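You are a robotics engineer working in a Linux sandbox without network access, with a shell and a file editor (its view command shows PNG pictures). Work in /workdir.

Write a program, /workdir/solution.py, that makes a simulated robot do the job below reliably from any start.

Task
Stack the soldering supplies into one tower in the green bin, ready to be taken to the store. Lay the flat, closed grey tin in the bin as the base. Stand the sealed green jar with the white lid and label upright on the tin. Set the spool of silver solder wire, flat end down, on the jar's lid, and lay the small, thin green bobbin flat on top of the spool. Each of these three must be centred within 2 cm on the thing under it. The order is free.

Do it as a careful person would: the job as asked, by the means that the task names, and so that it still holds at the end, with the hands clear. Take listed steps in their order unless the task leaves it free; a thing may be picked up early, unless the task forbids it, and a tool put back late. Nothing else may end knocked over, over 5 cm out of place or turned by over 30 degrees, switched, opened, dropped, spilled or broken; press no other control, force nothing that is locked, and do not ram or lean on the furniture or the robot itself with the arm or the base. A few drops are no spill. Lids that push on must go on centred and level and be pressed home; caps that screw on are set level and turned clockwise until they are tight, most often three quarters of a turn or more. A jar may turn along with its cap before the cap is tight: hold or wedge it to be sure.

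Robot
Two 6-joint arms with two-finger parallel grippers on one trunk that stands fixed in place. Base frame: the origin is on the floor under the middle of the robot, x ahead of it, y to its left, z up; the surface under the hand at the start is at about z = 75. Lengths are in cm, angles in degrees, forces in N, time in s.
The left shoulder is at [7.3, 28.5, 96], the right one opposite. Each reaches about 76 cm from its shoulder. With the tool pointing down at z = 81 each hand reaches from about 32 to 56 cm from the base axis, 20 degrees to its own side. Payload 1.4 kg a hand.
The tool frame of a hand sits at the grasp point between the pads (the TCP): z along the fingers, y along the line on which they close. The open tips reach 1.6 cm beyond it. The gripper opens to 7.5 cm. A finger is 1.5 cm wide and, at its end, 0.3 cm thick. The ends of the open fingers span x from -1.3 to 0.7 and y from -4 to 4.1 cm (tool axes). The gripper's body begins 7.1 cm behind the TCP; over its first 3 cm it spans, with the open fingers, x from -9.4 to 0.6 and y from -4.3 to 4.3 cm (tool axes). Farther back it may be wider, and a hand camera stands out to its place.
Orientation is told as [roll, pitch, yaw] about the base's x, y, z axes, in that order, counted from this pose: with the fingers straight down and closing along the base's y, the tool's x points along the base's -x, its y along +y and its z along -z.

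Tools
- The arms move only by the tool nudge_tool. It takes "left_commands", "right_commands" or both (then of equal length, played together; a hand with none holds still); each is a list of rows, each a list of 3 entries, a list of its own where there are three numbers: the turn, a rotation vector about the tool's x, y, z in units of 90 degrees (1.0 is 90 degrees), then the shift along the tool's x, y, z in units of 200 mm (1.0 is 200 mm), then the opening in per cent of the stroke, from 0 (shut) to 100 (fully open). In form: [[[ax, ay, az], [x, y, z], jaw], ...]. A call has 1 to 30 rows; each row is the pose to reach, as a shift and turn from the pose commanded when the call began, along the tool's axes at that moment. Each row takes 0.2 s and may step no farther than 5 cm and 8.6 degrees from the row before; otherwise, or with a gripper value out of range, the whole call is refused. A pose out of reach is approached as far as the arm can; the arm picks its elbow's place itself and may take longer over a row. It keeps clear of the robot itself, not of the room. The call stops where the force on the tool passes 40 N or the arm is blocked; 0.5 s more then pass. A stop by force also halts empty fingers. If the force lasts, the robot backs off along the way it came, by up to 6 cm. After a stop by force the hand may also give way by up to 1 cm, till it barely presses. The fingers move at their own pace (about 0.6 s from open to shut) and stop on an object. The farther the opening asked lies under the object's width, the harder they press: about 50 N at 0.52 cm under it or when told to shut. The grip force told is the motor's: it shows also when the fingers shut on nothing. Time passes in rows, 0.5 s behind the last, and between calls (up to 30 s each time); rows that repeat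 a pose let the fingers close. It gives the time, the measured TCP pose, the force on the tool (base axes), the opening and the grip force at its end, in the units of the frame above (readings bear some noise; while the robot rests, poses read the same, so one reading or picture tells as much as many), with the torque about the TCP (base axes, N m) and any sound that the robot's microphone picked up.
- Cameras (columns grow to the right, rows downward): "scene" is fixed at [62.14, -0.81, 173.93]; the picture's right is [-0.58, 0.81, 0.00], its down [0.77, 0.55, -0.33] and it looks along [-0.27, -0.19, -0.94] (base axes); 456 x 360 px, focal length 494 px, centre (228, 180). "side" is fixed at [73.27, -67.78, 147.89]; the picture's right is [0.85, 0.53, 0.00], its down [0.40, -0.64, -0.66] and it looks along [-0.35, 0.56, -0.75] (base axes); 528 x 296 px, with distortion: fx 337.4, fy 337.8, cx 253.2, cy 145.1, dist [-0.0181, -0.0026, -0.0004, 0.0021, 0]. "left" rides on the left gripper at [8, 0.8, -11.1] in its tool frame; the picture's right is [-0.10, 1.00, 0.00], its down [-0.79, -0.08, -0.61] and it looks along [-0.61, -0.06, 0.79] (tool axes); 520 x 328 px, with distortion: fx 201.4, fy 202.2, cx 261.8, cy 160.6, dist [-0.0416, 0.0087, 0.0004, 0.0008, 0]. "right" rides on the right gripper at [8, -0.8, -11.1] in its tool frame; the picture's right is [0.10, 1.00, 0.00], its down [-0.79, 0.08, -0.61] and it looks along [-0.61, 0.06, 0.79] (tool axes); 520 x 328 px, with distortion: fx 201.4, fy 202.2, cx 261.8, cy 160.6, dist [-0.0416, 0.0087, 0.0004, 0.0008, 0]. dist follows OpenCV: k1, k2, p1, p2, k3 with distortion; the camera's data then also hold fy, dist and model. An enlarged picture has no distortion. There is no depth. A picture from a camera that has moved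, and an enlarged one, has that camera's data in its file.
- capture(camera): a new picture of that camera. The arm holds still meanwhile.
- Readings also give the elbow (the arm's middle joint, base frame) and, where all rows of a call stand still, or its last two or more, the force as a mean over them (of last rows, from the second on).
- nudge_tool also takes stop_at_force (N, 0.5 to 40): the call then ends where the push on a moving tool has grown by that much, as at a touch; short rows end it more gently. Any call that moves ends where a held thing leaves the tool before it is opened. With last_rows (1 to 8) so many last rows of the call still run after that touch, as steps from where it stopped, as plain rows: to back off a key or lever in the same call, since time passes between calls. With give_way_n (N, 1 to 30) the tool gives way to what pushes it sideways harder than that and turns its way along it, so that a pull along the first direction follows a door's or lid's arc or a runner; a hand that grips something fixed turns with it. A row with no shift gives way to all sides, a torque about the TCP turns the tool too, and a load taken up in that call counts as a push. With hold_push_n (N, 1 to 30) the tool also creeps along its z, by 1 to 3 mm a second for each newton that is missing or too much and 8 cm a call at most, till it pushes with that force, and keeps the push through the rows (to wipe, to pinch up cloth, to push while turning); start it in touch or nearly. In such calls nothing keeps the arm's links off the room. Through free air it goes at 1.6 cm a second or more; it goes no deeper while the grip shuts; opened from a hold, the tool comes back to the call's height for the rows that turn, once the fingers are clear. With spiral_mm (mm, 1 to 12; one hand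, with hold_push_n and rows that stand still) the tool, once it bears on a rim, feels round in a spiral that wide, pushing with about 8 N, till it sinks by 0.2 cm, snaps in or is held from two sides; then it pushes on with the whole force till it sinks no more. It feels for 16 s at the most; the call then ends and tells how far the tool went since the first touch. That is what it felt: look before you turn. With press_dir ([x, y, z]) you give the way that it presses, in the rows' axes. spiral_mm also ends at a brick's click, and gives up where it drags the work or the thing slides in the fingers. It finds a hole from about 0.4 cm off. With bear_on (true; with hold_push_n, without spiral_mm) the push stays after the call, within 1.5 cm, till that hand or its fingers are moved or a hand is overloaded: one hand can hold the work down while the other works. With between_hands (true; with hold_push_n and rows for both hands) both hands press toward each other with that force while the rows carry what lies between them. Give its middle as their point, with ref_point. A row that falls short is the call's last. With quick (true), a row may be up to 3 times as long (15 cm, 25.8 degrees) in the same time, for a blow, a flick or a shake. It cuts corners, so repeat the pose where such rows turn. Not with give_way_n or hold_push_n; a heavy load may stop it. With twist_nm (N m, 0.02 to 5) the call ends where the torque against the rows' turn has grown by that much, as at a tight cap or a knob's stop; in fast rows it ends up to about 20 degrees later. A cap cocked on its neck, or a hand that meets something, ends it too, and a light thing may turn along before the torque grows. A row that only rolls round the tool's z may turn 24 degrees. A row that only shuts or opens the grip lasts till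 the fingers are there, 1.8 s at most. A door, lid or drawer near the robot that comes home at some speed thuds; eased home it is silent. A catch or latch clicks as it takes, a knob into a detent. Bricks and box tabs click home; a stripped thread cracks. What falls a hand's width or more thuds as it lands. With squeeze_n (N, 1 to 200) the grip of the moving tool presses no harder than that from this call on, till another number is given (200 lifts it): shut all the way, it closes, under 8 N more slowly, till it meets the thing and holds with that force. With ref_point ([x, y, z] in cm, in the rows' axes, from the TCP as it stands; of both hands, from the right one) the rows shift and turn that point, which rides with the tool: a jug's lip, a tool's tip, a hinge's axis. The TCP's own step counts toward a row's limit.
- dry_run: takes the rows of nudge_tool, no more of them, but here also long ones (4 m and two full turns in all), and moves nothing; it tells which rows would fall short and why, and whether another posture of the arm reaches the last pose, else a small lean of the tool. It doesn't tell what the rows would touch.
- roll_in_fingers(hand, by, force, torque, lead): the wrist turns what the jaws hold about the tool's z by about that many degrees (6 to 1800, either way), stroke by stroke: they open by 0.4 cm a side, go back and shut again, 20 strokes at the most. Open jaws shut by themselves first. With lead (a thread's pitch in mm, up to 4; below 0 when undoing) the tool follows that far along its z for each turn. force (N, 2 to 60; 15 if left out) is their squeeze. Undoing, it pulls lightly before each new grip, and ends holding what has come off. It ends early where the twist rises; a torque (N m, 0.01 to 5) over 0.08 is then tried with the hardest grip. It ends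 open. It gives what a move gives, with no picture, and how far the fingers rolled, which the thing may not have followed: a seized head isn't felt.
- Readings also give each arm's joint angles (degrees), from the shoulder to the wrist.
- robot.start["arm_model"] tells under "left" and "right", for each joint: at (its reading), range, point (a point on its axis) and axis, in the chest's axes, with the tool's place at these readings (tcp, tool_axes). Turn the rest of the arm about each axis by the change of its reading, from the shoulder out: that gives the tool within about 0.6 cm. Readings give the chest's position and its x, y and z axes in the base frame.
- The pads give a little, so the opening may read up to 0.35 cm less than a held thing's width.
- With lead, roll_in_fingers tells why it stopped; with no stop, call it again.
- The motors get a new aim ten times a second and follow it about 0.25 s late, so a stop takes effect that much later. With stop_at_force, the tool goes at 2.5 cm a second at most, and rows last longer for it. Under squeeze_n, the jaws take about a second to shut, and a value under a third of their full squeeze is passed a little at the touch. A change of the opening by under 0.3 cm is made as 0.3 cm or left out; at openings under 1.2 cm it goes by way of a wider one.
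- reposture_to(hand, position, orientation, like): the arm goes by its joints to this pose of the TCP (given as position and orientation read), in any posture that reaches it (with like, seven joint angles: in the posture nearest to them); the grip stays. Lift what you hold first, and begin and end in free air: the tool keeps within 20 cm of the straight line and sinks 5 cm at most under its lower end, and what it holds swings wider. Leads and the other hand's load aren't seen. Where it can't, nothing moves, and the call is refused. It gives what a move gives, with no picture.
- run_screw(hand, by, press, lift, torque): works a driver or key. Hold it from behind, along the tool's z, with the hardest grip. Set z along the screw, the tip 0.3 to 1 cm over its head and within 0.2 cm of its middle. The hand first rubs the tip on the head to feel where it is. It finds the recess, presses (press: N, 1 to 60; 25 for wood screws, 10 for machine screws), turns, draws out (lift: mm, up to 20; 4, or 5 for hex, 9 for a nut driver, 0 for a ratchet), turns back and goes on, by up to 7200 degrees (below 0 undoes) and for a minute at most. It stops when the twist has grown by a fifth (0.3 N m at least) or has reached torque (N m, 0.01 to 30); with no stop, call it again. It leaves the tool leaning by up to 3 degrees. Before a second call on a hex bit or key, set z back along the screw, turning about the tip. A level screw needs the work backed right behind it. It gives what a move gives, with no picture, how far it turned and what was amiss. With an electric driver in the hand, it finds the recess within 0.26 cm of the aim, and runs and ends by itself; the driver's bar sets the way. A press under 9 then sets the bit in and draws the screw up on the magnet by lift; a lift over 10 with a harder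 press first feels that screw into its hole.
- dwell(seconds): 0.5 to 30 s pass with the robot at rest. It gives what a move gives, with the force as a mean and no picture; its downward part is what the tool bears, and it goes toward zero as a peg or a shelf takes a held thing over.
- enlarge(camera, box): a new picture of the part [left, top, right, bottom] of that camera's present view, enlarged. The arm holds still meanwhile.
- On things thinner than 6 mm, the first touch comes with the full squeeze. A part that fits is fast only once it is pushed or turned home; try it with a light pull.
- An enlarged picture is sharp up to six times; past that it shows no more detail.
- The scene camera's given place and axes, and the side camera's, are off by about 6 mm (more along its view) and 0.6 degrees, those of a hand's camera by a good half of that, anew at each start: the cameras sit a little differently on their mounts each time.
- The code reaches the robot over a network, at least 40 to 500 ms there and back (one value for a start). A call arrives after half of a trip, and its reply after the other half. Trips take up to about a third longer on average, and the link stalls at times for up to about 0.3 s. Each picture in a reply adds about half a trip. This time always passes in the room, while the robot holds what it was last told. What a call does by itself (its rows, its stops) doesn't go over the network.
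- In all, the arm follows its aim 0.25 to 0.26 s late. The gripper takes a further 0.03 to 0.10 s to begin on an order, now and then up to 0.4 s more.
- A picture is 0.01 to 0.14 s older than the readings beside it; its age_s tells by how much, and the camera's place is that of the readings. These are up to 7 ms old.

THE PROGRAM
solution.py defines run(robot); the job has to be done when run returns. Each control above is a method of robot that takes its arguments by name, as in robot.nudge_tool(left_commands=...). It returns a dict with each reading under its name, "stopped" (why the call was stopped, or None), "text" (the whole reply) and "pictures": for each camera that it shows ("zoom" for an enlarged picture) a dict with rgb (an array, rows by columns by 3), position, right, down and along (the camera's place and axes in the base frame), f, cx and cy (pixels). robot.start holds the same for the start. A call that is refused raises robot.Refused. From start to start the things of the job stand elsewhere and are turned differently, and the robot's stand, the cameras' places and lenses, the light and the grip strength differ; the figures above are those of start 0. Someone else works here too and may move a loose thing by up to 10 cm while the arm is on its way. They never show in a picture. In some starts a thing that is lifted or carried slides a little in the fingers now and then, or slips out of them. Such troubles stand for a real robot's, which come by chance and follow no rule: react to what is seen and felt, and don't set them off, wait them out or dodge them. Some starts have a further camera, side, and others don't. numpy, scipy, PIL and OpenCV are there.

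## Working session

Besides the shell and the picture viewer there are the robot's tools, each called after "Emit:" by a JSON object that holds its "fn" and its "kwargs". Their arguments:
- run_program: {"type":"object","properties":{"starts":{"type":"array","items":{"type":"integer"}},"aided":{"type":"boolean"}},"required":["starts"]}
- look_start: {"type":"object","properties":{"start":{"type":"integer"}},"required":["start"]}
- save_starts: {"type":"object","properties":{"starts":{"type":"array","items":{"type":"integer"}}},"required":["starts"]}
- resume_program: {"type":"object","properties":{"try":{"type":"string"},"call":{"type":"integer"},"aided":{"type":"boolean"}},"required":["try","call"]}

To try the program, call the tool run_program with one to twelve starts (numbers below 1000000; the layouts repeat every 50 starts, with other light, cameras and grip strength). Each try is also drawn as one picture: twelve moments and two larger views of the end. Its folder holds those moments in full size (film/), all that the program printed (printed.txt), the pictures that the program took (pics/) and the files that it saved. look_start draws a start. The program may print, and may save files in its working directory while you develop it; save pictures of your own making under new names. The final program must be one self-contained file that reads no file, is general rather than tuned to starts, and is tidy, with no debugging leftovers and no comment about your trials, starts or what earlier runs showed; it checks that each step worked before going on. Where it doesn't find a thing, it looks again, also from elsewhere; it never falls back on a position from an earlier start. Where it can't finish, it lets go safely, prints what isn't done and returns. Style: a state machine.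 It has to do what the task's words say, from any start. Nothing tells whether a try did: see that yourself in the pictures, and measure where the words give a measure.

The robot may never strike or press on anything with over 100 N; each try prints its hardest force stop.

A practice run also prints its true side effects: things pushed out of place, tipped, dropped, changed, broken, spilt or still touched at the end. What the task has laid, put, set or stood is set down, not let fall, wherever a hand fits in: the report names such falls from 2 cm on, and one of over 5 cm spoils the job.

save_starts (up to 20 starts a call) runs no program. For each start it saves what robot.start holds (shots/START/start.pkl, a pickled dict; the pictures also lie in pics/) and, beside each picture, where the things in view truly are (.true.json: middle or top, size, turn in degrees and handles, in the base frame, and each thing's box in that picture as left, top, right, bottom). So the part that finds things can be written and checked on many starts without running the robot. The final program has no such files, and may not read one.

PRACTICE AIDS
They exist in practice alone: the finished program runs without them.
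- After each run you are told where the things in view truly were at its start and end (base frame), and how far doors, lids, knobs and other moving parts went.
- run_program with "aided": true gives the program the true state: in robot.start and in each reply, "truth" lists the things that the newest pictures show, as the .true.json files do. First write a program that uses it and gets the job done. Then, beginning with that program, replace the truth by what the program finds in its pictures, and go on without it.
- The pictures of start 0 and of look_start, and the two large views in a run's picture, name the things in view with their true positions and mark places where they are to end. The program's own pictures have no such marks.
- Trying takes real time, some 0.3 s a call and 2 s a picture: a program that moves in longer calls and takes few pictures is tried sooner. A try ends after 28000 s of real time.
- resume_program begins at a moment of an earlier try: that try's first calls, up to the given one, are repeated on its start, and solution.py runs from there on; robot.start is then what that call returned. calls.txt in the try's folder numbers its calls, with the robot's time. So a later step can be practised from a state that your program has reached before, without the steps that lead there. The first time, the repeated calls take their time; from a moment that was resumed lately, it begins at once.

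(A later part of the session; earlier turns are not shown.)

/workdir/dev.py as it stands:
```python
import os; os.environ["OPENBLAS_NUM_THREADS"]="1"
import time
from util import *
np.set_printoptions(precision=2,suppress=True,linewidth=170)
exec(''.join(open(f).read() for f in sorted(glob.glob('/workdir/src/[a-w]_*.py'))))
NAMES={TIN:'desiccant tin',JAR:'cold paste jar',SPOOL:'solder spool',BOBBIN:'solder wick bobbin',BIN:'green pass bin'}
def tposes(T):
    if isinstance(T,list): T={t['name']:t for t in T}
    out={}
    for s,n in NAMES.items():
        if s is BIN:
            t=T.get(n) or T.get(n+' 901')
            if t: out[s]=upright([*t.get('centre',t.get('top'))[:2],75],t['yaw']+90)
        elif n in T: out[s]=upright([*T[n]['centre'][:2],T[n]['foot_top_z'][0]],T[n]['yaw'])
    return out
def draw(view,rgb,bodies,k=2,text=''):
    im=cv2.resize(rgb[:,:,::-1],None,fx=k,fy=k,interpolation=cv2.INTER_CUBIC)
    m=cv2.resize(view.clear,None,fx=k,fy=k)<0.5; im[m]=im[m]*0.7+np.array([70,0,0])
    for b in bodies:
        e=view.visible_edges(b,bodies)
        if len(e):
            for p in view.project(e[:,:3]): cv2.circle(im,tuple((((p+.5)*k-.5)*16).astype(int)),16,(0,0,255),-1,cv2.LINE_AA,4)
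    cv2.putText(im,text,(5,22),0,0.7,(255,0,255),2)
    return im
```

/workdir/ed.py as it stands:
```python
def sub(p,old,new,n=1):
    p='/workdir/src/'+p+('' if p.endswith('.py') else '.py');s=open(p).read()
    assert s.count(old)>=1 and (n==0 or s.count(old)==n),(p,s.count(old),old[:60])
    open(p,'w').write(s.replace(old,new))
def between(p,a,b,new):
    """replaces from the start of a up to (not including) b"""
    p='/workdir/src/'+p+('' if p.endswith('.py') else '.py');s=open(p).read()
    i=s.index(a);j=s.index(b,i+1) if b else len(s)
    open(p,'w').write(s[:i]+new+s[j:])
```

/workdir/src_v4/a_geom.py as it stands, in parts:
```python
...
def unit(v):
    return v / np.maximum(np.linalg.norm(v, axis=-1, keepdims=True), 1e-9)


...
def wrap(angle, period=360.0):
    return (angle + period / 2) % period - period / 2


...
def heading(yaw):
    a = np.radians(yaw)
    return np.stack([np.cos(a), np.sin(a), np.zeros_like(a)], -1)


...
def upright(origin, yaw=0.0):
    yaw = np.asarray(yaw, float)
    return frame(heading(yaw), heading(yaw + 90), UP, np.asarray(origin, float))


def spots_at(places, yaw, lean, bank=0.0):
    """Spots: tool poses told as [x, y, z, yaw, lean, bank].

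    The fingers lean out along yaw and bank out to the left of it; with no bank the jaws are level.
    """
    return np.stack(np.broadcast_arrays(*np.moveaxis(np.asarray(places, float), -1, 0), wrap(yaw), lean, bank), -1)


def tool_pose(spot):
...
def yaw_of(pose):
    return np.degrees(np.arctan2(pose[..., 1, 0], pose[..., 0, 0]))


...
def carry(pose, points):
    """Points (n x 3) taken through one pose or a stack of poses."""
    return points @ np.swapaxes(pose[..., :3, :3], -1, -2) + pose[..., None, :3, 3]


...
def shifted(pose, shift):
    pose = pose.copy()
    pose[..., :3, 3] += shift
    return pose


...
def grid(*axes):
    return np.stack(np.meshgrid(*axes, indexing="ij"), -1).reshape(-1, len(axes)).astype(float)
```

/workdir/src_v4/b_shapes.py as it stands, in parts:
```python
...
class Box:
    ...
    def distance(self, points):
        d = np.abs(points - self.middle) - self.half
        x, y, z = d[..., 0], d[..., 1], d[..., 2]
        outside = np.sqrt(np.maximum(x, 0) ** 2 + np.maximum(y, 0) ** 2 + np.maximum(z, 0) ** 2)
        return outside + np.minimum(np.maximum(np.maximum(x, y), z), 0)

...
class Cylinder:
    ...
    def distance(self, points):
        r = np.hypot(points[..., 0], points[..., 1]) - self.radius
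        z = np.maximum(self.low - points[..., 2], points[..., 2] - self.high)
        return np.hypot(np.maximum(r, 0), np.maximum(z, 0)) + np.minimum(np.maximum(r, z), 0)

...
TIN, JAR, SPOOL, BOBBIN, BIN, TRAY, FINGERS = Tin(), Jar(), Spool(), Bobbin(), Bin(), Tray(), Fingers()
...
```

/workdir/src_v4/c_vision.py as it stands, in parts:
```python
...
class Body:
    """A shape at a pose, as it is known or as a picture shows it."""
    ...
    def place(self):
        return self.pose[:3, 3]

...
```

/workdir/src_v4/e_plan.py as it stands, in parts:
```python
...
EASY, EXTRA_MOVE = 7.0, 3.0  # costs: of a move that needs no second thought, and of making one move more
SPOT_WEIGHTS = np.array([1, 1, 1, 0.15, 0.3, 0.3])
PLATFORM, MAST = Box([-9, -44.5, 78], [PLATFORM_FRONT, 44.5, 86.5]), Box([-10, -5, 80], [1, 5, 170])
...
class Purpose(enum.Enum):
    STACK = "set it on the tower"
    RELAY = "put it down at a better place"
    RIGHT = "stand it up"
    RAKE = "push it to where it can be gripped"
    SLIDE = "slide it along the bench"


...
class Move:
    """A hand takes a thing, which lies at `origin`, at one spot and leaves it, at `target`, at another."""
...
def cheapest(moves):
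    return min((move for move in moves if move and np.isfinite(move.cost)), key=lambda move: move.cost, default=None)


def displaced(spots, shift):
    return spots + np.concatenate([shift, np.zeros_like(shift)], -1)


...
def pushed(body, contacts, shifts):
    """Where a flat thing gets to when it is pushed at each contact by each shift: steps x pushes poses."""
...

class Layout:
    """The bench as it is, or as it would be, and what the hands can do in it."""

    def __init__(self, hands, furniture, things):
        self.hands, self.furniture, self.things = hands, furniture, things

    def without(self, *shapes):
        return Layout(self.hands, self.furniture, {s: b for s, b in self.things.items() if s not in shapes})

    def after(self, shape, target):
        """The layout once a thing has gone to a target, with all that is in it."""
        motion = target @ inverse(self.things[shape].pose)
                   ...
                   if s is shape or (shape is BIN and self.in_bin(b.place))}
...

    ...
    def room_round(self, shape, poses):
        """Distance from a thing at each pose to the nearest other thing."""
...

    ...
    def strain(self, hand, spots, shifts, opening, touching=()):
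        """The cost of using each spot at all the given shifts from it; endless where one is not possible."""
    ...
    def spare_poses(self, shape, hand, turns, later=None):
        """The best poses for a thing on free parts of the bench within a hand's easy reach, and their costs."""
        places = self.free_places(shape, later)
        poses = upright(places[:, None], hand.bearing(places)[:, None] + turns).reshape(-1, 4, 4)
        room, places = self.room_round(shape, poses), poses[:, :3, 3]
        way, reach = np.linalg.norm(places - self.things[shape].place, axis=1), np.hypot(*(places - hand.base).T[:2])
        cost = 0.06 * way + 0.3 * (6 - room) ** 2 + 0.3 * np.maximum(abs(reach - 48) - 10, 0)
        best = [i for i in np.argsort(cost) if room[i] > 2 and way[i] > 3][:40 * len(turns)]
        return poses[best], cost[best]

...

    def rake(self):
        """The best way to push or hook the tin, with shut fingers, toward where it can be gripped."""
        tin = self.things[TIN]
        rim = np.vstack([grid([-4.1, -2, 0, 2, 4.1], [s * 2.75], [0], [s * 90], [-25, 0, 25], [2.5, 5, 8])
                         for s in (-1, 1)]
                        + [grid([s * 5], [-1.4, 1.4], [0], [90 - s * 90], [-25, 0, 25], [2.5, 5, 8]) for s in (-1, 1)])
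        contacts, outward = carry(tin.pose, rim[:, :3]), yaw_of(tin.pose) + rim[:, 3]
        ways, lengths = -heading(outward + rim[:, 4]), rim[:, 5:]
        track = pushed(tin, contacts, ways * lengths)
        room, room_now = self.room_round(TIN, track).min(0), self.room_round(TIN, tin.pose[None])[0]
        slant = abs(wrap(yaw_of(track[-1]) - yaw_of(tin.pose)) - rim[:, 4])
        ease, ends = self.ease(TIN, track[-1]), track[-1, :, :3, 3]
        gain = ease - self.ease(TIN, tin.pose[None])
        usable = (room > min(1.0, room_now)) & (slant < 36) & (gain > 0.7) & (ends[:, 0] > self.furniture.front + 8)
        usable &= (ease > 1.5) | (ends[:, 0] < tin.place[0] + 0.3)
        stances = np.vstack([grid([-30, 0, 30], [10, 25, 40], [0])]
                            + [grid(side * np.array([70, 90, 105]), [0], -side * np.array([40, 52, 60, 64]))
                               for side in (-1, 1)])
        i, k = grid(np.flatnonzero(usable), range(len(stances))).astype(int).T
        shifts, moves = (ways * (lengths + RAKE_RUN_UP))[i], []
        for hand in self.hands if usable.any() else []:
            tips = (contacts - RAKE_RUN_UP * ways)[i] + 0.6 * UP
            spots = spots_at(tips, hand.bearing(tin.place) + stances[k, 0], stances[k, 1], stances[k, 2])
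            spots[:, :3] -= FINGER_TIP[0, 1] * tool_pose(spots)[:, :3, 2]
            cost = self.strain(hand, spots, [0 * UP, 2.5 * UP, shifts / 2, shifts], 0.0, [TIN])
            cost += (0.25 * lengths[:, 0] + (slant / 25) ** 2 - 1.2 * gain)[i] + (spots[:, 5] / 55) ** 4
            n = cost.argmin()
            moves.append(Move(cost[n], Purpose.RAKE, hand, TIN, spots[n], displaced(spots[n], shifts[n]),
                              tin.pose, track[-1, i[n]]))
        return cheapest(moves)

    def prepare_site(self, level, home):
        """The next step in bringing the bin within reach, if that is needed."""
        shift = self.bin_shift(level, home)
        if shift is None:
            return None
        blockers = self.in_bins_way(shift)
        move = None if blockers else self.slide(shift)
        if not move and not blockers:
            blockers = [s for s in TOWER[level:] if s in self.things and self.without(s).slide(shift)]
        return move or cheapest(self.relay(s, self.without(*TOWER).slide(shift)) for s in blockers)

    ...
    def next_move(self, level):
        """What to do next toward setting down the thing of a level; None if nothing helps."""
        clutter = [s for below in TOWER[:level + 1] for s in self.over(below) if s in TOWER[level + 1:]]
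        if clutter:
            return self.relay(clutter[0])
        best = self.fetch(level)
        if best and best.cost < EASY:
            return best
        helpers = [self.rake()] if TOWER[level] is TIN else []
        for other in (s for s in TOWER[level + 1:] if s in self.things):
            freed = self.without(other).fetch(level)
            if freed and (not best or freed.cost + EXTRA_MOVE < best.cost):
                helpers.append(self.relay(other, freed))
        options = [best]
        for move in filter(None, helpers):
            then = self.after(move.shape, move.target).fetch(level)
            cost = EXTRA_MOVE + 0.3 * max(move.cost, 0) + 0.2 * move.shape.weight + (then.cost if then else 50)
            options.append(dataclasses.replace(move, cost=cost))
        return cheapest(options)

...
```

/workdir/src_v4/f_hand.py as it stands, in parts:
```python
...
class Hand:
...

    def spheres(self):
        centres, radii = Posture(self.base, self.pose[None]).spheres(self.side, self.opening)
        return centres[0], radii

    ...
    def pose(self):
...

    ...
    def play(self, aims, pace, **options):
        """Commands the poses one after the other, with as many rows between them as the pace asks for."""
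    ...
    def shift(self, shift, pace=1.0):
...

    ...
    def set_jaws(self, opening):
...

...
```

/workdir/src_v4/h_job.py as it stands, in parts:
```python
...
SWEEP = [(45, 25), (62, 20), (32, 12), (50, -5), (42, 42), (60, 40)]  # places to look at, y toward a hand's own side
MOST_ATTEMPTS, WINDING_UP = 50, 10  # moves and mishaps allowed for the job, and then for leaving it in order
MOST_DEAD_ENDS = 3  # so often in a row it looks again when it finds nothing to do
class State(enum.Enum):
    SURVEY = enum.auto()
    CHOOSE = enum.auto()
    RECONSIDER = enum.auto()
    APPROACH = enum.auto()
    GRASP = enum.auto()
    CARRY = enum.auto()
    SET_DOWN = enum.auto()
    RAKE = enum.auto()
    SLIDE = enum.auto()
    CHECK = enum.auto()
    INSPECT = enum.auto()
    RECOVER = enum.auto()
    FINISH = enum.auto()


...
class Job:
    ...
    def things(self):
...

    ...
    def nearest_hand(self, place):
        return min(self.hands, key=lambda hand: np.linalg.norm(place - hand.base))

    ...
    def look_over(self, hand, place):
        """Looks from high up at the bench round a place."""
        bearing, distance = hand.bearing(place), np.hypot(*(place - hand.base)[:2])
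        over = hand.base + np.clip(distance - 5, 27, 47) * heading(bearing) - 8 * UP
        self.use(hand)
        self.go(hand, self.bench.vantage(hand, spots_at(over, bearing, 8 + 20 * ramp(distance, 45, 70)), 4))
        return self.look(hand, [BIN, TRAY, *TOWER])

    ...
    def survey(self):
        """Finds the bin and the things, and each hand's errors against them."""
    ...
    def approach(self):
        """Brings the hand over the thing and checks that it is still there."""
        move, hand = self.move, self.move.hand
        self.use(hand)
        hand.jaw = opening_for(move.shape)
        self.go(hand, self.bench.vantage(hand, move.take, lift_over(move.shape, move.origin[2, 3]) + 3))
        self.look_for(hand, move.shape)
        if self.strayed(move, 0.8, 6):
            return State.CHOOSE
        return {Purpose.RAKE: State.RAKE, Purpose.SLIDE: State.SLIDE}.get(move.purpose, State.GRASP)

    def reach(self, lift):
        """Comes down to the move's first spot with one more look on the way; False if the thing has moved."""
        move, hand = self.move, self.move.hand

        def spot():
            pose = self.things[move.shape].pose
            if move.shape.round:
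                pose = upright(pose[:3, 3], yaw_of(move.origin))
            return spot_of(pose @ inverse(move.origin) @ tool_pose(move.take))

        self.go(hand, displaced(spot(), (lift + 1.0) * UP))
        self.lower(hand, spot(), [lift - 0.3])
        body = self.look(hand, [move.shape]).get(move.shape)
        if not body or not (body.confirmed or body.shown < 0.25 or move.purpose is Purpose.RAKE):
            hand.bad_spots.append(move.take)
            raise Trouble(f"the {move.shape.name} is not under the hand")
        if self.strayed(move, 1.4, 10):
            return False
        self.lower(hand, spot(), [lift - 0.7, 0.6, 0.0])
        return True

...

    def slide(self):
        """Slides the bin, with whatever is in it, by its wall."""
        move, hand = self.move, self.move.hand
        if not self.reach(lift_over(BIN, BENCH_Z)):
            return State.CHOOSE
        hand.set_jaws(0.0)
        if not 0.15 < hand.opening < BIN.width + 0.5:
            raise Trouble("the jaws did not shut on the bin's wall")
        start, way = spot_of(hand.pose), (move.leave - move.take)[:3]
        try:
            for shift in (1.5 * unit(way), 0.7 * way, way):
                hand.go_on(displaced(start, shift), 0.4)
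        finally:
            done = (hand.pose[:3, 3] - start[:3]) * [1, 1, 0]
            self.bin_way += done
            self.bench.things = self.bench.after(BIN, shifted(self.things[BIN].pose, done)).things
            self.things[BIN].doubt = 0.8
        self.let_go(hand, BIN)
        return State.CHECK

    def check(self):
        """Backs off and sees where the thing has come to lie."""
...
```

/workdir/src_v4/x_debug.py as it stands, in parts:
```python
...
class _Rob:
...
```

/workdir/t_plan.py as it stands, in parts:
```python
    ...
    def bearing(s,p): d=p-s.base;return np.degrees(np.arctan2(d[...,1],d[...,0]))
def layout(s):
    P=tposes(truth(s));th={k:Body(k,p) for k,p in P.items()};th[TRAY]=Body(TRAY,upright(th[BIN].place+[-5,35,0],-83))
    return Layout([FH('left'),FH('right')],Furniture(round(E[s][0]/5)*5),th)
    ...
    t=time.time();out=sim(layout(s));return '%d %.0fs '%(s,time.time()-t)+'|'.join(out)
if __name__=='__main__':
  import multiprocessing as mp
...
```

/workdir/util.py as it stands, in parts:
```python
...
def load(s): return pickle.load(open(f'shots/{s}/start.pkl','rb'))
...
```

```bash
cd /workdir && grep -n "TIN" src/b_shapes.py | head; cat > t_e.py <<'E'
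from ed import *
sub('e_plan','''    SLIDE = "slide it along the bench"
''','''    DRAG = "draw it nearer by its lid"
    SLIDE = "slide it along the bench"
''')
sub('e_plan','''class Layout:
''','''def poking_spots(tips, bearing, stances):
    """Spots that bring shut fingertips to places, in stances told as yaw against the arm's bearing, lean and bank."""
    spots = spots_at(tips, bearing + stances[:, 0], stances[:, 1], stances[:, 2])
    return displaced(spots, -FINGER_TIP[0, 1] * tool_pose(spots)[:, :3, 2])


class Layout:
''')
sub('e_plan','''SPOT_WEIGHTS =''','''POKING_STANCES = np.vstack([grid([-30, 0, 30], [10, 25, 40], [0]), grid([-70, -90, -105], [0], [40, 52, 60, 64]),
                            grid([70, 90, 105], [0], [-40, -52, -60, -64])])
SPOT_WEIGHTS =''')
between('e_plan','        stances = np.vstack([grid([-30, 0, 30]','        shifts, moves = (ways','''        i, k = grid(np.flatnonzero(usable), range(len(POKING_STANCES))).astype(int).T
''')
between('e_plan','            spots = spots_at(tips, hand.bearing(tin.place) + stances','            cost = self.strain(hand, spots, [0 * UP, 2.5','''            spots = poking_spots(tips, hand.bearing(tin.place), POKING_STANCES[k])
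''')
sub('e_plan','''    def prepare_site(''','''    def drag(self):
        """The longest stroke over the tin's lid toward an arm; the tin follows only part of the way."""
        tin, moves = self.things[TIN], []
        x, y, k = grid(np.linspace(-4.4, 4.4, 23), np.linspace(-2.2, 2.2, 12), range(len(POKING_STANCES))).T
        tips = np.column_stack([x, y, np.full(len(x), TIN.height + 0.3)])
        for hand in self.hands:
            bearing = hand.bearing(tin.place)
            way = -heading(bearing - yaw_of(tin.pose))[:2]
            stroke = (([5, 2.75] - np.sign(way) * tips[:, :2]) / np.maximum(abs(way), 1e-3)).min(1)
            spots = poking_spots(carry(tin.pose, tips), bearing, POKING_STANCES[k.astype(int)])
            shifts = -(2 + 2 * stroke[:, None]) * heading(bearing)
            cost = self.strain(hand, spots, [0 * UP, 1.2 * UP, shifts], 0.0, [TIN]) + 10 * np.maximum(3 - stroke, 0)
            n = cost.argmin()
            moves.append(Move(cost[n], Purpose.DRAG, hand, TIN, spots[n], displaced(spots[n], shifts[n]),
                              tin.pose, shifted(tin.pose, shifts[n] / 4)))
        return cheapest(moves)

    def prepare_site(''')
sub('h_job','''    SLIDE = enum.auto()
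''','''    DRAG = enum.auto()
    SLIDE = enum.auto()
''')
sub('h_job','''        return {Purpose.RAKE: State.RAKE, Purpose.SLIDE: State.SLIDE}.get(move.purpose, State.GRASP)
''','''        return State.__members__.get(move.purpose.name, State.GRASP)
''')
sub('h_job','''move.purpose is Purpose.RAKE):''','''not hand.jaw):''')
sub('h_job','''    def slide(self):
''','''    def drag(self):
        """Presses lightly on the tin with the shut fingers, and draws them back."""
        move, hand = self.move, self.move.hand
        hand.set_jaws(0.0)
        if not self.reach(1.4):
            return State.CHOOSE
        way = (move.leave - move.take)[:3]
        pressed = shifted(hand.aim, DRAG_PRESS * (0.4 * unit(way) - UP))
        hand.play([pressed, shifted(pressed, way), shifted(hand.aim, way + 3 * UP)], 0.5)
        self.things[TIN] = Body(TIN, move.target, 1.5)
        return State.CHECK

    def slide(self):
''')
sub('h_job','''MOST_ATTEMPTS, WINDING_UP =''','''DRAG_PRESS = 3.5  # so far under the tin's lid the command of a soft arm lies to press with some newtons
MOST_ATTEMPTS, WINDING_UP =''')
E
python3 t_e.py
cat > src/x_exp8.py <<'E'
def _tin():
    T=[t for t in _R.last.get('truth',[]) if t['name']=='desiccant tin']
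    if T: print('TIN',T[0]['centre'],T[0]['yaw'],T[0].get('tilt'))
def run(robot):
    global _R,DRAG_PRESS
    _R=_Rob(robot);j=Job(_R);j.fixed_cameras=['scene','side']
    try:
      with open('debug.txt','w',buffering=1) as f,contextlib.redirect_stdout(f):
        h=j.hands[1];h.jaw=0;h.shift(np.array([-10,-2,6.]));h.set_jaws(STROKE)
        j.survey()
        for DRAG_PRESS in (2,3.5,5,2,3.5,5):
            h.leeway=0.6;j.move=m=j.bench.drag();print('DRAG',DRAG_PRESS,m.cost,m.take,m.leave-m.take)
            if j.approach() is State.CHOOSE:
                j.move=m=j.bench.drag();print('DRAG',DRAG_PRESS,m.cost,m.take,m.leave-m.take)
            _tin();j.drag();j.check();_tin()
    finally:
        print(''.join(l for l in open('debug.txt') if l[:3].isupper() and l[0]!='['),end='')
        pickle.dump((_R.log,_OBS),open('log.pkl','wb'))
E
./build.sh src/x_exp8.py
```

```text
321:TIN, JAR, SPOOL, BOBBIN, BIN, TRAY, FINGERS = Tin(), Jar(), Spool(), Bobbin(), Bin(), Tray(), Fingers()
322:TOWER, TOPPLED = [TIN, JAR, SPOOL, BOBBIN], [Toppled(JAR), Toppled(SPOOL)]
2326 solution.py
```

Emit:
{"fn": "resume_program", "kwargs": {"try": "028_start31681", "call": 52, "aided": true}}

```text
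start 31681: the program ran to its end; ended at 292 s after 84 calls; force stops 0; side effects: greenbin was pushed out of place; picture: runs/032_start31681/film.png
truly, at the start (base frame, cm): desiccant tin middle [74.6, -14.3, 75.7], turned -83.0 degrees; green pass bin 901 top [66.2, 5.0, 75.4], turned -86.0 degrees; cold paste jar middle [48.2, 3.0, 78.0], turned -30.0 degrees; solder spool middle [39.1, 19.5, 77.0], turned -124.0 degrees; solder wick bobbin middle [41.7, -18.1, 75.4], turned 96.0 degrees; lid middle [48.2, 3.0, 80.6], turned -30.0 degrees; pin headers box middle [50.0, -70.0, 78.0], turned -60.0 degrees; green pass bin middle [66.2, 5.0, 78.0], turned -86.0 degrees; small transformer middle [61.5, 36.6, 77.7], turned -88.0 degrees
truly, at the end (base frame, cm): desiccant tin middle [65.7, -15.6, 75.7], turned -128.0 degrees; green pass bin 901 top [51.8, 1.8, 75.4], turned -87.0 degrees; cold paste jar middle [31.1, 2.5, 78.0], turned -14.0 degrees; solder spool middle [39.1, 19.5, 77.0], turned -124.0 degrees; solder wick bobbin middle [41.7, -18.1, 75.4], turned 96.0 degrees; green pass bin middle [51.8, 1.8, 78.0], turned -87.0 degrees; lid middle [31.1, 2.5, 80.6], turned -14.0 degrees; crystals box middle [81.0, -30.0, 108.5], turned -90.0 degrees; small transformer middle [61.0, 43.5, 77.7], turned -79.0 degrees; black antistatic tray middle [61.2, 40.0, 76.2], turned -83.0 degrees; small transformer middle [61.5, 36.6, 77.7], turned -88.0 degrees
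DRAG 2 13.126594907268798 [ 80.4  -12.93  77.4  121.12   0.   -64.  ] [-6.86 -1.98  0.    0.    0.    0.  ]
DRAG 2 4.0595969439807345 [ 79.59 -11.95  77.4  123.32   0.   -64.  ] [-7.65 -2.53  0.    0.    0.    0.  ]
TIN [80.2, -8.3, 75.7] -84.0 0
TIN [74.8, -11.0, 75.7] -111.0 0
DRAG 3.5 1.9651772883145788 [ 73.13 -14.    77.69 -52.83   0.    52.  ] [-8.67 -2.68  0.    0.    0.    0.  ]
TIN [74.8, -11.0, 75.7] -111.0 0
TIN [69.1, -14.1, 75.7] -122.0 0
DRAG 5 1.9035864855674 [ 68.5  -18.39  77.69 -54.41   0.    52.  ] [-7.74 -2.16  0.    0.    0.    0.  ]
TIN [69.1, -14.1, 75.7] -122.0 0
TIN [63.1, -16.0, 75.7] -126.0 0
DRAG 2 0.8264638426343668 [ 61.13 -16.74  77.93  15.39  40.     0.  ] [-8.49 -2.34  0.    0.    0.    0.  ]
TIN [63.1, -16.0, 75.7] -126.0 0
TIN [63.0, -16.0, 75.7] -126.0 0
DRAG 3.5 0.8264620533126644 [ 61.17 -16.5   77.93  14.86  40.     0.  ] [-8.59 -2.28  0.    0.    0.    0.  ]
TIN [63.0, -16.0, 75.7] -126.0 0
TIN [64.2, -15.7, 75.7] -126.0 0
DRAG 5 1.07283203172656 [ 61.85 -16.66  77.93 -15.32  40.     0.  ] [-8.4 -2.2  0.   0.   0.   0. ]
TIN [64.2, -15.7, 75.7] -126.0 0
TIN [65.7, -15.6, 75.7] -128.0 0
```

```bash
cd /workdir && cat > t_moves.py <<'E'
import glob,pickle,numpy as np
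N=['desiccant tin','cold paste jar','solder spool','solder wick bobbin','green pass bin']
n=0
for f in sorted(glob.glob('runs/0[12]*/log.pkl')):
    try: log=pickle.load(open(f,'rb'))[0]
    except Exception as e: continue
    if not isinstance(log,list) or 'truth' not in log[0][2]: continue
    n+=1;last={};near={k:99 for k in N}
    for i,(k,kw,o) in enumerate(log):
        for name in N:
            if name in last and 'left_position' in o:
                for h in('left','right'):
                    d=np.array(o[h+'_position'])-last[name]
                    near[name]=min(near[name],max(np.hypot(*d[:2])-(13 if 'pass' in name else 8),d[2]-{'d':2.6,'c':2.5,'s':2.2,'g':4.5}[name[0]]))
        for t in o.get('truth') or []:
            name=t['name']
            if name in N and 'centre' in t:
                c=np.array(t['centre'])
                if name in last and np.linalg.norm(c-last[name])>1.5 and near[name]>0 and abs(c[2]-last[name][2])<.3: print(f[5:-8],i,name,last[name],(c-last[name]).round(1),np.linalg.norm(c-last[name]).round(1))
                last[name]=c;near[name]=99
print(n)
E
python3 t_moves.py
```

```text
011_start3 64 green pass bin [68.7  4.4 78. ] [-9.3 -2.   0. ] 9.5
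011_start3 65 green pass bin [59.4  2.4 78. ] [-4.7 -0.8  0. ] 4.8
011_start3 117 solder spool [47.4 15.  77. ] [ 6.4 -0.8  0. ] 6.4
011_start3 173 desiccant tin [55.1  1.4 76.1] [7.4 0.5 0. ] 7.4
011_start3 173 cold paste jar [55.   1.2 79.8] [7.4 0.5 0. ] 7.4
011_start3 173 solder wick bobbin [55.8  1.5 87.6] [7.3 0.5 0. ] 7.3
011_start3 174 desiccant tin [62.5  1.9 76.1] [4.3 1.1 0. ] 4.4
011_start3 174 cold paste jar [62.4  1.7 79.8] [4.4 1.1 0. ] 4.5
011_start3 174 solder spool [63.   2.1 85.1] [4.3 1.1 0. ] 4.4
011_start3 174 solder wick bobbin [63.1  2.  87.6] [4.3 1.1 0. ] 4.4
012_start31 48 desiccant tin [ 76.5 -14.5  75.7] [1.1 5.6 0. ] 5.7
012_start31 61 desiccant tin [77.6 -8.9 75.7] [1.4 0.7 0. ] 1.6
012_start35 42 green pass bin [75.9 -0.6 78.2] [-9.3 -1.9 -0.2] 9.5
012_start35 199 desiccant tin [62.6 -2.7 76.1] [7.4 2.  0. ] 7.7
012_start35 200 desiccant tin [70.  -0.7 76.1] [4.1 0.6 0. ] 4.1
013_start19 100 green pass bin [63.5  4.7 78.2] [-9.4 -1.6 -0.2] 9.5
013_start19 101 green pass bin [54.1  3.1 78. ] [-4.7 -0.8  0. ] 4.8
013_start19 219 desiccant tin [48.8  2.7 76.1] [8.1 1.6 0. ] 8.3
013_start19 219 cold paste jar [48.5  2.6 79.8] [8.1 1.6 0. ] 8.3
013_start19 219 solder spool [48.5  1.8 85.1] [8.1 1.6 0. ] 8.3
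013_start19 219 solder wick bobbin [48.5  1.9 87.6] [8.1 1.6 0. ] 8.3
013_start19 220 desiccant tin [56.9  4.3 76.1] [4.  0.6 0. ] 4.0
013_start19 220 cold paste jar [56.6  4.2 79.8] [4.  0.5 0. ] 4.0
013_start19 220 solder spool [56.6  3.4 85.1] [4.  0.6 0. ] 4.0
013_start19 220 solder wick bobbin [56.6  3.5 87.6] [4.  0.5 0. ] 4.0
013_start31 35 desiccant tin [ 74.9 -14.3  75.7] [-8.2 -0.9  0. ] 8.2
013_start31 49 desiccant tin [ 66.5 -15.3  75.7] [-8.3  3.1  0. ] 8.9
013_start5 42 green pass bin [71.8  4.8 78.3] [-7.5  1.8 -0.3] 7.7
013_start5 190 desiccant tin [60.2  7.2 76.1] [ 5.5 -2.   0. ] 5.9
013_start5 191 desiccant tin [65.7  5.2 76.1] [ 3.2 -0.6  0. ] 3.3
014_start61 13 desiccant tin [45.3 -3.  75.7] [-1.3  5.2  0. ] 5.4
014_start63 82 green pass bin [69.8  0.4 78. ] [-9.2  2.4  0. ] 9.5
014_start63 83 green pass bin [60.6  2.8 78. ] [-4.8  0.6  0. ] 4.8
014_start63 91 desiccant tin [ 61.2 -21.3  75.7] [4.8 3.5 0. ] 5.9
014_start63 231 desiccant tin [56.1  3.4 76.1] [ 7.3 -2.6  0. ] 7.7
014_start63 232 desiccant tin [63.4  0.8 76.1] [ 4.4 -0.7  0. ] 4.5
014_start64 79 solder spool [47.2 32.5 77. ] [-6.  -0.3  0. ] 6.0
014_start64 80 solder spool [41.2 32.2 77. ] [-1.5 -0.1  0. ] 1.5
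016_start22 55 desiccant tin [53.9  0.3 75.7] [-0.2 -5.5  0. ] 5.5
016_start25 72 solder spool [38.7 34.7 77. ] [9. 1. 0.] 9.1
016_start45 14 desiccant tin [51.2 -4.2 75.7] [-0.1 -8.2  0. ] 8.2
016_start58 36 desiccant tin [49.2 -4.3 75.7] [-2.  -7.6  0. ] 7.9
017_start18 107 solder wick bobbin [37.  -1.2 75.4] [-5.8  3.3  0. ] 6.7
017_start23 12 desiccant tin [ 56.3 -16.8  75.7] [6.4 0.8 0. ] 6.4
017_start24 12 desiccant tin [ 59.8 -25.6  75.7] [ 7.4 -2.1  0. ] 7.7
017_start26 13 desiccant tin [ 49.4 -11.7  75.7] [5.6 1.5 0. ] 5.8
017_start26 14 desiccant tin [ 55.  -10.2  75.7] [2.2 0.6 0. ] 2.3
017_start27 62 solder spool [27.9 17.3 77. ] [ 2.4 -4.8  0. ] 5.4
017_start33 45 green pass bin [68.5 -0.5 78. ] [-9.5 -2.2  0. ] 9.8
017_start33 46 green pass bin [59.  -2.7 78. ] [-4.9 -0.6  0. ] 4.9
017_start33 170 desiccant tin [54.8 -3.3 76.1] [7.3 2.4 0. ] 7.7
017_start33 171 desiccant tin [62.1 -0.9 76.1] [3.9 0.6 0. ] 3.9
017_start33 171 cold paste jar [62.2 -1.  79.8] [3.9 0.6 0. ] 3.9
018_start36 61 solder spool [28.9 34.1 77. ] [ 2.7 -6.5  0. ] 7.0
018_start37 44 green pass bin [77.4 10.2 78. ] [-9.3  2.3  0. ] 9.6
018_start37 45 green pass bin [68.1 12.5 78. ] [-4.8  0.6  0. ] 4.8
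018_start37 192 desiccant tin [62.5 12.8 76.1] [ 7.7 -1.9  0. ] 7.9
018_start37 193 desiccant tin [70.2 10.9 76.1] [ 3.9 -0.6  0. ] 3.9
018_start39 58 solder spool [36.2  7.2 77. ] [ 6.6 -5.4  0. ] 8.5
018_start42 13 desiccant tin [ 57.8 -29.2  75.7] [ 1.5 -6.5  0. ] 6.7
018_start42 14 desiccant tin [ 59.3 -35.7  75.7] [ 0.6 -2.4  0. ] 2.5
018_start44 12 desiccant tin [51.8 -6.9 75.7] [3.2 4.9 0. ] 5.9
019_start79 30 cold paste jar [43.7 -3.  78.1] [-1.4 -1.1  0. ] 1.8
020_start79 30 cold paste jar [43.6 -3.1 78.1] [-1.2 -0.9  0. ] 1.5
020_start79 178 green pass bin [66.7  5.2 78.2] [-7.5  2.3 -0.2] 7.8
020_start79 179 green pass bin [59.2  7.5 78. ] [-3.9  0.8  0. ] 4.0
020_start79 542 desiccant tin [53.6  8.3 76.1] [ 2.9 -1.   0. ] 3.1
020_start79 547 desiccant tin [57.5  6.7 76.1] [ 5.9 -1.   0. ] 6.0
020_start79 548 desiccant tin [63.4  5.7 76.1] [ 3.  -0.4  0. ] 3.0
020_start83 20 solder wick bobbin [ 38.9 -12.   75.4] [-6.1 -6.1  0. ] 8.6
020_start83 77 green pass bin [68.9  0.1 78.2] [-7.7 -1.8 -0.2] 7.9
020_start83 203 desiccant tin [57.9 -2.4 76.1] [5.4 2.3 0. ] 5.9
020_start83 204 desiccant tin [63.3 -0.1 76.1] [3.  0.8 0. ] 3.1
020_start85 149 green pass bin [76.  -0.5 78. ] [-9.1 -2.6  0. ] 9.5
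020_start85 150 green pass bin [66.9 -3.1 78. ] [-4.8 -0.6  0. ] 4.8
020_start85 272 desiccant tin [62.7 -3.7 76.1] [7.5 1.9 0. ] 7.7
020_start85 273 desiccant tin [70.2 -1.8 76.1] [4.  0.7 0. ] 4.1
021_start79 30 cold paste jar [43.6 -3.1 78.1] [-1.4 -1.   0. ] 1.7
021_start79 142 green pass bin [66.6  5.2 78. ] [-7.4  2.4  0. ] 7.8
021_start79 143 green pass bin [59.2  7.6 78. ] [-4.1  0.8  0. ] 4.2
021_start79 254 desiccant tin [54.   7.7 76.1] [ 5.6 -2.3  0. ] 6.1
021_start79 255 desiccant tin [59.6  5.4 76.1] [ 3.6 -0.7  0. ] 3.7
022_start48 82 solder spool [42.9 23.5 77. ] [-4.7 -4.5  0. ] 6.5
025_start20705 43 green pass bin [71.8  4.7 78.2] [-7.6  1.6 -0.2] 7.8
025_start20705 76 green pass bin [69.8  5.3 78. ] [-7.6  0.   0. ] 7.6
025_start20705 108 green pass bin [69.7  4.5 78. ] [-7.5 -0.2  0. ] 7.5
025_start20705 140 green pass bin [69.8  3.9 78. ] [-7.6  2.   0. ] 7.9
025_start20705 172 green pass bin [69.9  4.  78.2] [-7.6  1.8 -0.2] 7.8
025_start20705 327 desiccant tin [59.1  6.  76.1] [ 6.9 -2.   0. ] 7.2
025_start20705 328 desiccant tin [66.   4.  76.1] [ 3.7 -0.6  0. ] 3.7
025_start21461 15 desiccant tin [45.3 -3.  75.7] [ 5.7 -3.3  0. ] 6.6
025_start21461 16 desiccant tin [51.  -6.3 75.7] [ 2.3 -1.4  0. ] 2.7
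026_start20705 43 green pass bin [71.7  4.8 78.2] [-7.5  1.5 -0.2] 7.7
026_start20705 233 desiccant tin [59.6  6.8 76.1] [ 5.6 -1.8  0. ] 5.9
026_start20705 234 desiccant tin [65.2  5.  76.1] [ 3.1 -0.7  0. ] 3.2
026_start21461 15 desiccant tin [45.3 -3.  75.7] [ 2.1 -5.5  0. ] 5.9
026_start21461 16 desiccant tin [47.4 -8.5 75.7] [ 1.3 -3.2  0. ] 3.5
026_start305 43 green pass bin [71.6  4.6 78.2] [-7.2 -0.1 -0.2] 7.2
026_start305 227 desiccant tin [59.4  4.1 76.1] [ 5.7 -0.8  0. ] 5.8
026_start305 228 desiccant tin [65.1  3.3 76.1] [3.  0.1 0. ] 3.0
026_start355 45 green pass bin [71.7  4.7 78.1] [-7.2  1.6 -0.1] 7.4
026_start355 234 desiccant tin [59.6  7.8 76.1] [ 5.3 -1.8  0. ] 5.6
026_start355 235 desiccant tin [64.9  6.  76.1] [ 3.3 -0.9  0. ] 3.4
026_start361 13 desiccant tin [45.3 -3.  75.7] [ 4.6 -3.8  0. ] 6.0
026_start361 14 desiccant tin [49.9 -6.8 75.7] [ 2.8 -2.2  0. ] 3.6
027_start20705 66 green pass bin [71.7  4.5 78.1] [-7.4  1.9 -0.1] 7.6
027_start20705 214 solder spool [43.7 14.2 77. ] [1.7 4.8 0. ] 5.1
027_start20705 216 solder spool [45.6 19.7 77. ] [0.5 1.6 0. ] 1.7
027_start20705 293 desiccant tin [59.2  7.3 76.1] [ 5.7 -1.8  0. ] 6.0
027_start20705 294 desiccant tin [64.9  5.5 76.1] [ 3.  -0.7  0. ] 3.1
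027_start8833 68 green pass bin [68.6  0.5 78. ] [-9.5  2.1  0.3] 9.7
027_start8833 69 green pass bin [59.1  2.6 78.3] [-4.8  0.7  0. ] 4.9
027_start8833 254 desiccant tin [53.2  2.7 76.1] [ 7.7 -2.1  0. ] 8.0
027_start8833 255 desiccant tin [60.9  0.6 76.1] [ 4.8 -0.5  0. ] 4.8
029_start31681 35 desiccant tin [ 75.  -14.3  75.7] [-8.1 -1.   0. ] 8.2
029_start31681 49 desiccant tin [ 66.7 -15.3  75.7] [-8.1  3.5  0. ] 8.8
029_start331 43 green pass bin [65.9  4.8 78.2] [-9.5 -2.1 -0.2] 9.7
029_start331 44 green pass bin [56.4  2.7 78. ] [-4.6 -0.9  0. ] 4.7
029_start331 58 desiccant tin [ 74.9 -14.3  75.7] [-8.  -1.2  0. ] 8.1
029_start331 74 desiccant tin [ 66.7 -15.5  75.7] [-7.9  3.3  0. ] 8.6
029_start331 87 desiccant tin [ 58.7 -12.2  75.7] [-3.6 -0.1  0. ] 3.6
029_start331 195 desiccant tin [52.6  2.2 76.1] [7.3 2.4 0. ] 7.7
029_start331 196 desiccant tin [59.9  4.6 76.1] [4.1 0.8 0. ] 4.2
84
```

```bash
cd /workdir && cat > t_e.py <<'E'
from ed import *
between('e_plan','POKING_STANCES =','SPOT_WEIGHTS =','''ARMS_LENGTH = 69.0  # a tin farther from an arm's base may only be drawn nearer
BANKED_STANCES = np.vstack([grid([70, 90, 105], [0], [-40, -52, -60, -64]) * side for side in (-1, 1)])
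POKING_STANCES = np.vstack([grid([-30, 0, 30], [10, 25, 40], [0]), BANKED_STANCES])
''')
between('e_plan','    def rake(self):','    def prepare_site(','''    def progress(self, track):
        """For each track of the tin's poses: its ease at the end, and the gain in ease (0 if the way is not clear)."""
        now, ease = self.things[TIN].pose[None], self.ease(TIN, track[-1])
        clear = self.room_round(TIN, track).min(0) > min(1.0, self.room_round(TIN, now)[0])
        return ease, (ease - self.ease(TIN, now)) * clear * (track[-1, :, 0, 3] > self.furniture.front + 8)

    def rake(self):
        """The best way to push or hook the tin, with shut fingers, toward where it can be gripped."""
        tin = self.things[TIN]
        rim = np.vstack([grid([-4.1, -2, 0, 2, 4.1], [s * 2.75], [0], [s * 90], [-25, 0, 25], [2.5, 5, 8])
                         for s in (-1, 1)]
                        + [grid([s * 5], [-1.4, 1.4], [0], [90 - s * 90], [-25, 0, 25], [2.5, 5, 8]) for s in (-1, 1)])
        contacts, outward = carry(tin.pose, rim[:, :3]), yaw_of(tin.pose) + rim[:, 3]
        ways, lengths = -heading(outward + rim[:, 4]), rim[:, 5:]
        track = pushed(tin, contacts, ways * lengths)
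        slant = abs(wrap(yaw_of(track[-1]) - yaw_of(tin.pose)) - rim[:, 4])
        ease, gain = self.progress(track)
        useful = (slant < 36) & (gain > 0.7) & ((ease > 1.5) | (track[-1, :, 0, 3] < tin.place[0] + 0.3))
        moves = []
        for hand in self.hands:
            bearing = hand.bearing(tin.place)
            usable = useful & ((hand.distance(tin.place) < ARMS_LENGTH) | (abs(wrap(outward - bearing)) < 72))
            if not usable.any():
                continue
            i, k = grid(np.flatnonzero(usable), range(len(POKING_STANCES))).astype(int).T
            spots = poking_spots((contacts - RAKE_RUN_UP * ways)[i] + 0.6 * UP, bearing, POKING_STANCES[k])
            shifts = (ways * (lengths + RAKE_RUN_UP))[i]
            cost = self.strain(hand, spots, [0 * UP, 2.5 * UP, shifts / 2, shifts], 0.0, [TIN])
            cost += (0.25 * lengths[:, 0] + (slant / 25) ** 2 - 1.2 * gain)[i] + (spots[:, 5] / 55) ** 4
            n = cost.argmin()
            moves.append(Move(cost[n], Purpose.RAKE, hand, TIN, spots[n], displaced(spots[n], shifts[n]),
                              tin.pose, track[-1, i[n]]))
        return cheapest(moves)

    def drag(self):
        """The best way to draw the tin nearer with the flat of a finger on its lid, which slips part of the way."""
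        tin, moves = self.things[TIN], []
        lid = grid(np.linspace(-4.4, 4.4, 17), np.linspace(-2.2, 2.2, 9), [TIN.height + 0.3])
        turn, length = grid([-40, -20, 0, 20, 40], [4.5, 8]).T
        i, k = grid(range(len(lid)), range(len(BANKED_STANCES))).astype(int).T
        for hand in self.hands:
            bearing = hand.bearing(tin.place)
            shifts = -length[:, None] * heading(bearing + turn)
            track = upright(tin.place + np.multiply.outer([0.25, 0.5, 0.75], shifts), yaw_of(tin.pose))
            _, gain = self.progress(track)
            spots = poking_spots(carry(tin.pose, lid)[i], bearing, BANKED_STANCES[k])
            for j in np.flatnonzero(gain > 0.7):
                way = (unit(shifts[j]) @ tin.pose[:3, :3])[:2]
                to_edge = (([5, 2.75] - np.sign(way) * lid[:, :2]) / np.maximum(abs(way), 1e-3)).min(1)
                cost = self.strain(hand, spots, [0 * UP, 1.2 * UP, shifts[j]], 0.0, [TIN]) - 1.2 * gain[j]
                cost += 10 * np.maximum(3 - to_edge, 0)[i] + 0.3 * np.maximum(52 - abs(spots[:, 5]), 0)
                n = cost.argmin()
                moves.append(Move(cost[n], Purpose.DRAG, hand, TIN, spots[n], displaced(spots[n], shifts[j]),
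                                  tin.pose, track[1, j]))
        return cheapest(moves)

''')
sub('e_plan','helpers = [self.rake()] if','helpers = [self.rake() or self.drag()] if')
sub('e_plan','''        way, reach = np.linalg.norm(places - self.things[shape].place, axis=1), np.hypot(*(places - hand.base).T[:2])
        cost = 0.06 * way + 0.3 * (6 - room) ** 2 + 0.3 * np.maximum(abs(reach - 48) - 10, 0)
''','''        way = np.linalg.norm(places - self.things[shape].place, axis=1)
        cost = 0.06 * way + 0.3 * (6 - room) ** 2 + 0.3 * np.maximum(abs(hand.distance(places) - 48) - 10, 0)
''')
sub('f_hand','''    def spheres(self):
''','''    def distance(self, places):
        return np.linalg.norm((places - self.base)[..., :2], axis=-1)

    def spheres(self):
''')
sub('h_job','hand.bearing(place), np.hypot(*(place - hand.base)[:2])','hand.bearing(place), hand.distance(place)')
sub('h_job','key=lambda hand: np.linalg.norm(place - hand.base))','key=lambda hand: hand.distance(place))')
sub('h_job','DRAG_PRESS = 3.5','DRAG_PRESS = 2.5')
E
python3 t_e.py
sed -i 's/^def layout(s):/    def distance(s,p): return np.linalg.norm((p-s.base)[...,:2],axis=-1)\ndef layout(s):/' t_plan.py
cat > t_mc.py <<'E'
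"""planner under a co-worker's move: t_mc.py shape n [layouts]"""
from t_plan import *
def step(L,level,home):
    for lw in (0,.4,.8,1):
        for h in L.hands: h.leeway=lw
        m=L.prepare_site(level,home) or L.next_move(level)
        if m: break
    for h in L.hands: h.leeway=0
    return m,lw
def tell(m,lw): return '%s %s %s%s c%.0f%s'%(m.purpose.name,m.shape.name[:3],m.hand.name[0],(m.target-m.origin)[:2,3].round().astype(int) if m.purpose is not Purpose.STACK else '',m.cost,' LW%.1f'%lw if lw else '')
def upto(s,shape):
    L=layout(s);home=L.things[BIN].place.copy();level=0
    while True:
        m,_=step(L,level,home)
        if m.shape is shape: return L,level,home
        L=L.after(m.shape,m.target);level+=m.purpose is Purpose.STACK
def go(M,lv,home,shape):
    o=[]
    while lv<=TOWER.index(shape):
        m,lw=step(M,lv,home)
        if not m or len(o)>11: o.append('FAIL');break
        o.append(tell(m,lw));M=M.after(m.shape,m.target);lv+=m.purpose is Purpose.STACK
    return o
def one(s):
    shape=TOWER[int(sys.argv[1])];n=int(sys.argv[2]);rng=np.random.default_rng(s);L,level,home=upto(s,shape);out=[]
    for a in np.arange(n)*360/n+rng.uniform(0,360):
        d=rng.uniform(6,10)*heading(a);p=L.things[shape].pose;q=shifted(p,d)
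        room=L.room_round(shape,np.array([shifted(p,d*k) for k in(.3,.6,1)]))
        if room.min()<.3 or q[0,3]<L.furniture.front+3: continue
        o=go(L.after(shape,q),level,home,shape)
        out.append('%d %s yaw%.0f room%.1f: '%(s,q[:2,3].round(1),yaw_of(q),room[-1])+'|'.join(o))
    return '\n'.join(out)
if __name__=='__main__':
  import multiprocessing as mp
  for o in mp.Pool(2).imap(one,list(map(int,sys.argv[3:])) or range(50)): print(o,flush=True)
E
nohup python3 t_mc.py 0 10 > mc0.txt 2>&1 &
sleep 570; wc -l mc0.txt; grep -E "FAIL|DRAG|LW|Error" mc0.txt
```

```text
121 mc0.txt
1 [ 76.2 -17.3] yaw42 room6.0: RAKE tin r[-4  6] c53|DRAG tin r[-4  0] c23|RAKE tin r[-5 -1] c17|RELAY jar l[-4 -7] c10|STACK tin r c6
1 [ 79.  -12.6] yaw42 room6.0: RAKE tin r[-2  3] c54|DRAG tin r[-4 -1] c53|DRAG tin r[-4  0] c27|RELAY tin r[-24  -1] c24|STACK tin l c4
1 [75.5 -8.4] yaw42 room4.6: RAKE tin r[-1  2] c54|DRAG tin r[-4 -1] c53|DRAG tin r[-4 -1] c23|RELAY jar l[-4 -7] c18|STACK tin r c14
5 [ 81.5 -29.9] yaw-44 room6.0: RAKE tin r[-1 -7] c54|DRAG tin r[-4  0] c53|DRAG tin r[-3  3] c53|RAKE tin r[-6 -4] c56|RAKE tin r[-3  4] c21|RAKE tin r[-4  0] c13|STACK tin r c9
5 [ 85.1 -25.7] yaw-44 room6.0: DRAG tin r[-4 -2] c56|RAKE tin r[-1 -7] c54|DRAG tin r[-4  0] c53|DRAG tin r[-3  3] c53|RAKE tin r[-6  5] c18|RAKE tin r[-5  2] c11|STACK tin r c7
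5 [ 85.5 -21. ] yaw-44 room6.0: DRAG tin r[-4  0] c59|DRAG tin r[-4 -2] c53|RAKE tin r[-4 -6] c53|RAKE tin r[-6  5] c18|RAKE tin r[-5  2] c12|STACK tin r c8
5 [ 83.3 -17.4] yaw-44 room6.0: DRAG tin r[-3  2] c54|DRAG tin r[-3 -2] c53|RAKE tin r[-4 -6] c53|RAKE tin r[-6 -5] c17|RAKE tin r[-5  2] c11|STACK tin r c7
5 [ 80.5 -14. ] yaw-44 room6.0: DRAG tin r[-4 -1] c53|RAKE tin r[-4 -6] c53|RAKE tin r[-2  1] c29|RAKE tin r[-7  2] c12|STACK tin r c7
```

```bash
cd /workdir && sleep 575; wc -l mc0.txt; tail -1 mc0.txt | cut -c1-50
```

```text
221 mc0.txt
24 [ 60.9 -16.8] yaw29 room1.0: RELAY tin r[-7 -7]
```

```bash
cd /workdir && sleep 575; wc -l mc0.txt; tail -1 mc0.txt | cut -c1-50
```

```text
366 mc0.txt
40 [45.8 -7.4] yaw17 room6.0: STACK tin l c4
```

```bash
cd /workdir && for i in $(seq 57); do pgrep -f t_mc.py >/dev/null || break; sleep 10; done; wc -l mc0.txt; tail -n +122 mc0.txt | grep -E "FAIL|DRAG|LW|Error"; tail -1 mc0.txt
```

```text
445 mc0.txt
19 [ 73.6 -23.1] yaw56 room6.0: RAKE tin r[-2  6] c53|RAKE tin r[0 2] c54|FAIL
19 [ 70.8 -19.1] yaw56 room6.0: RAKE tin r[-2  6] c53|FAIL
21 [ 78.4 -23.4] yaw-158 room6.0: DRAG tin r[-4  0] c23|RELAY tin r[-20  -4] c20|STACK tin r c3
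21 [ 75.2 -18.6] yaw-158 room2.9: DRAG tin r[-3 -3] c18|RELAY tin r[-22  -6] c15|STACK tin r c3
22 [68.1  8.4] yaw51 room1.7: DRAG tin r[-2 -3] c22|RAKE tin l[-2 -1] c17|RAKE tin l[-5  1] c12|RELAY tin r[-5 -5] c8|STACK tin l c2
31 [ 79.7 -17.9] yaw-83 room6.0: DRAG tin r[-3 -2] c53|RAKE tin r[-7  0] c53|RAKE tin r[-8  2] c21|RELAY jar r[-9 -7] c16|STACK tin r c12
31 [ 83.3 -14.1] yaw-83 room6.0: DRAG tin r[-4  2] c59 LW1.0|DRAG tin r[-4  2] c53|DRAG tin r[-4  0] c53|RAKE tin r[-7  0] c30|RAKE tin r[-2  1] c24|RAKE tin r[-8 -1] c19|RELAY jar r[-13   1] c14|STACK tin r c9
31 [80.9 -9.5] yaw-83 room5.1: DRAG tin r[-4  0] c58|DRAG tin r[-4  0] c53|RAKE tin r[-4  0] c53|RAKE tin r[-5 -1] c24|RELAY tin r[-22   2] c21|STACK tin l c8
31 [ 77.3 -22.2] yaw-83 room6.0: DRAG tin r[-4  0] c53|RAKE tin r[-7 -2] c53|RAKE tin r[-4 -3] c21|RELAY jar r[-9 -7] c15|STACK tin r c11
35 [ 80.3 -24.5] yaw-137 room6.0: RAKE tin r[-2  3] c53|DRAG tin r[-4  0] c24|RELAY tin r[-20 -10] c21|STACK tin r c4
35 [ 80.4 -18.6] yaw-137 room6.0: RAKE tin r[-2  3] c54|DRAG tin r[-4 -1] c24|DRAG tin r[-3 -3] c18|RAKE tin r[-4 -2] c14|STACK tin r c8
35 [ 77.6 -13.5] yaw-137 room3.7: RAKE tin r[-1  2] c55|DRAG tin r[-3 -2] c24|DRAG tin r[-3 -2] c16|RAKE tin r[-4 -2] c10|STACK tin r c5
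37 [73.1 -3. ] yaw76 room3.6: RAKE tin r[-3  1] c53|RAKE tin r[-2  1] c19|DRAG tin l[-4 -1] c13|RELAY tin r[-22 -10] c10|STACK tin l c3
49 [49.8 -4.7] yaw180 room0.3: STACK tin l c2
```

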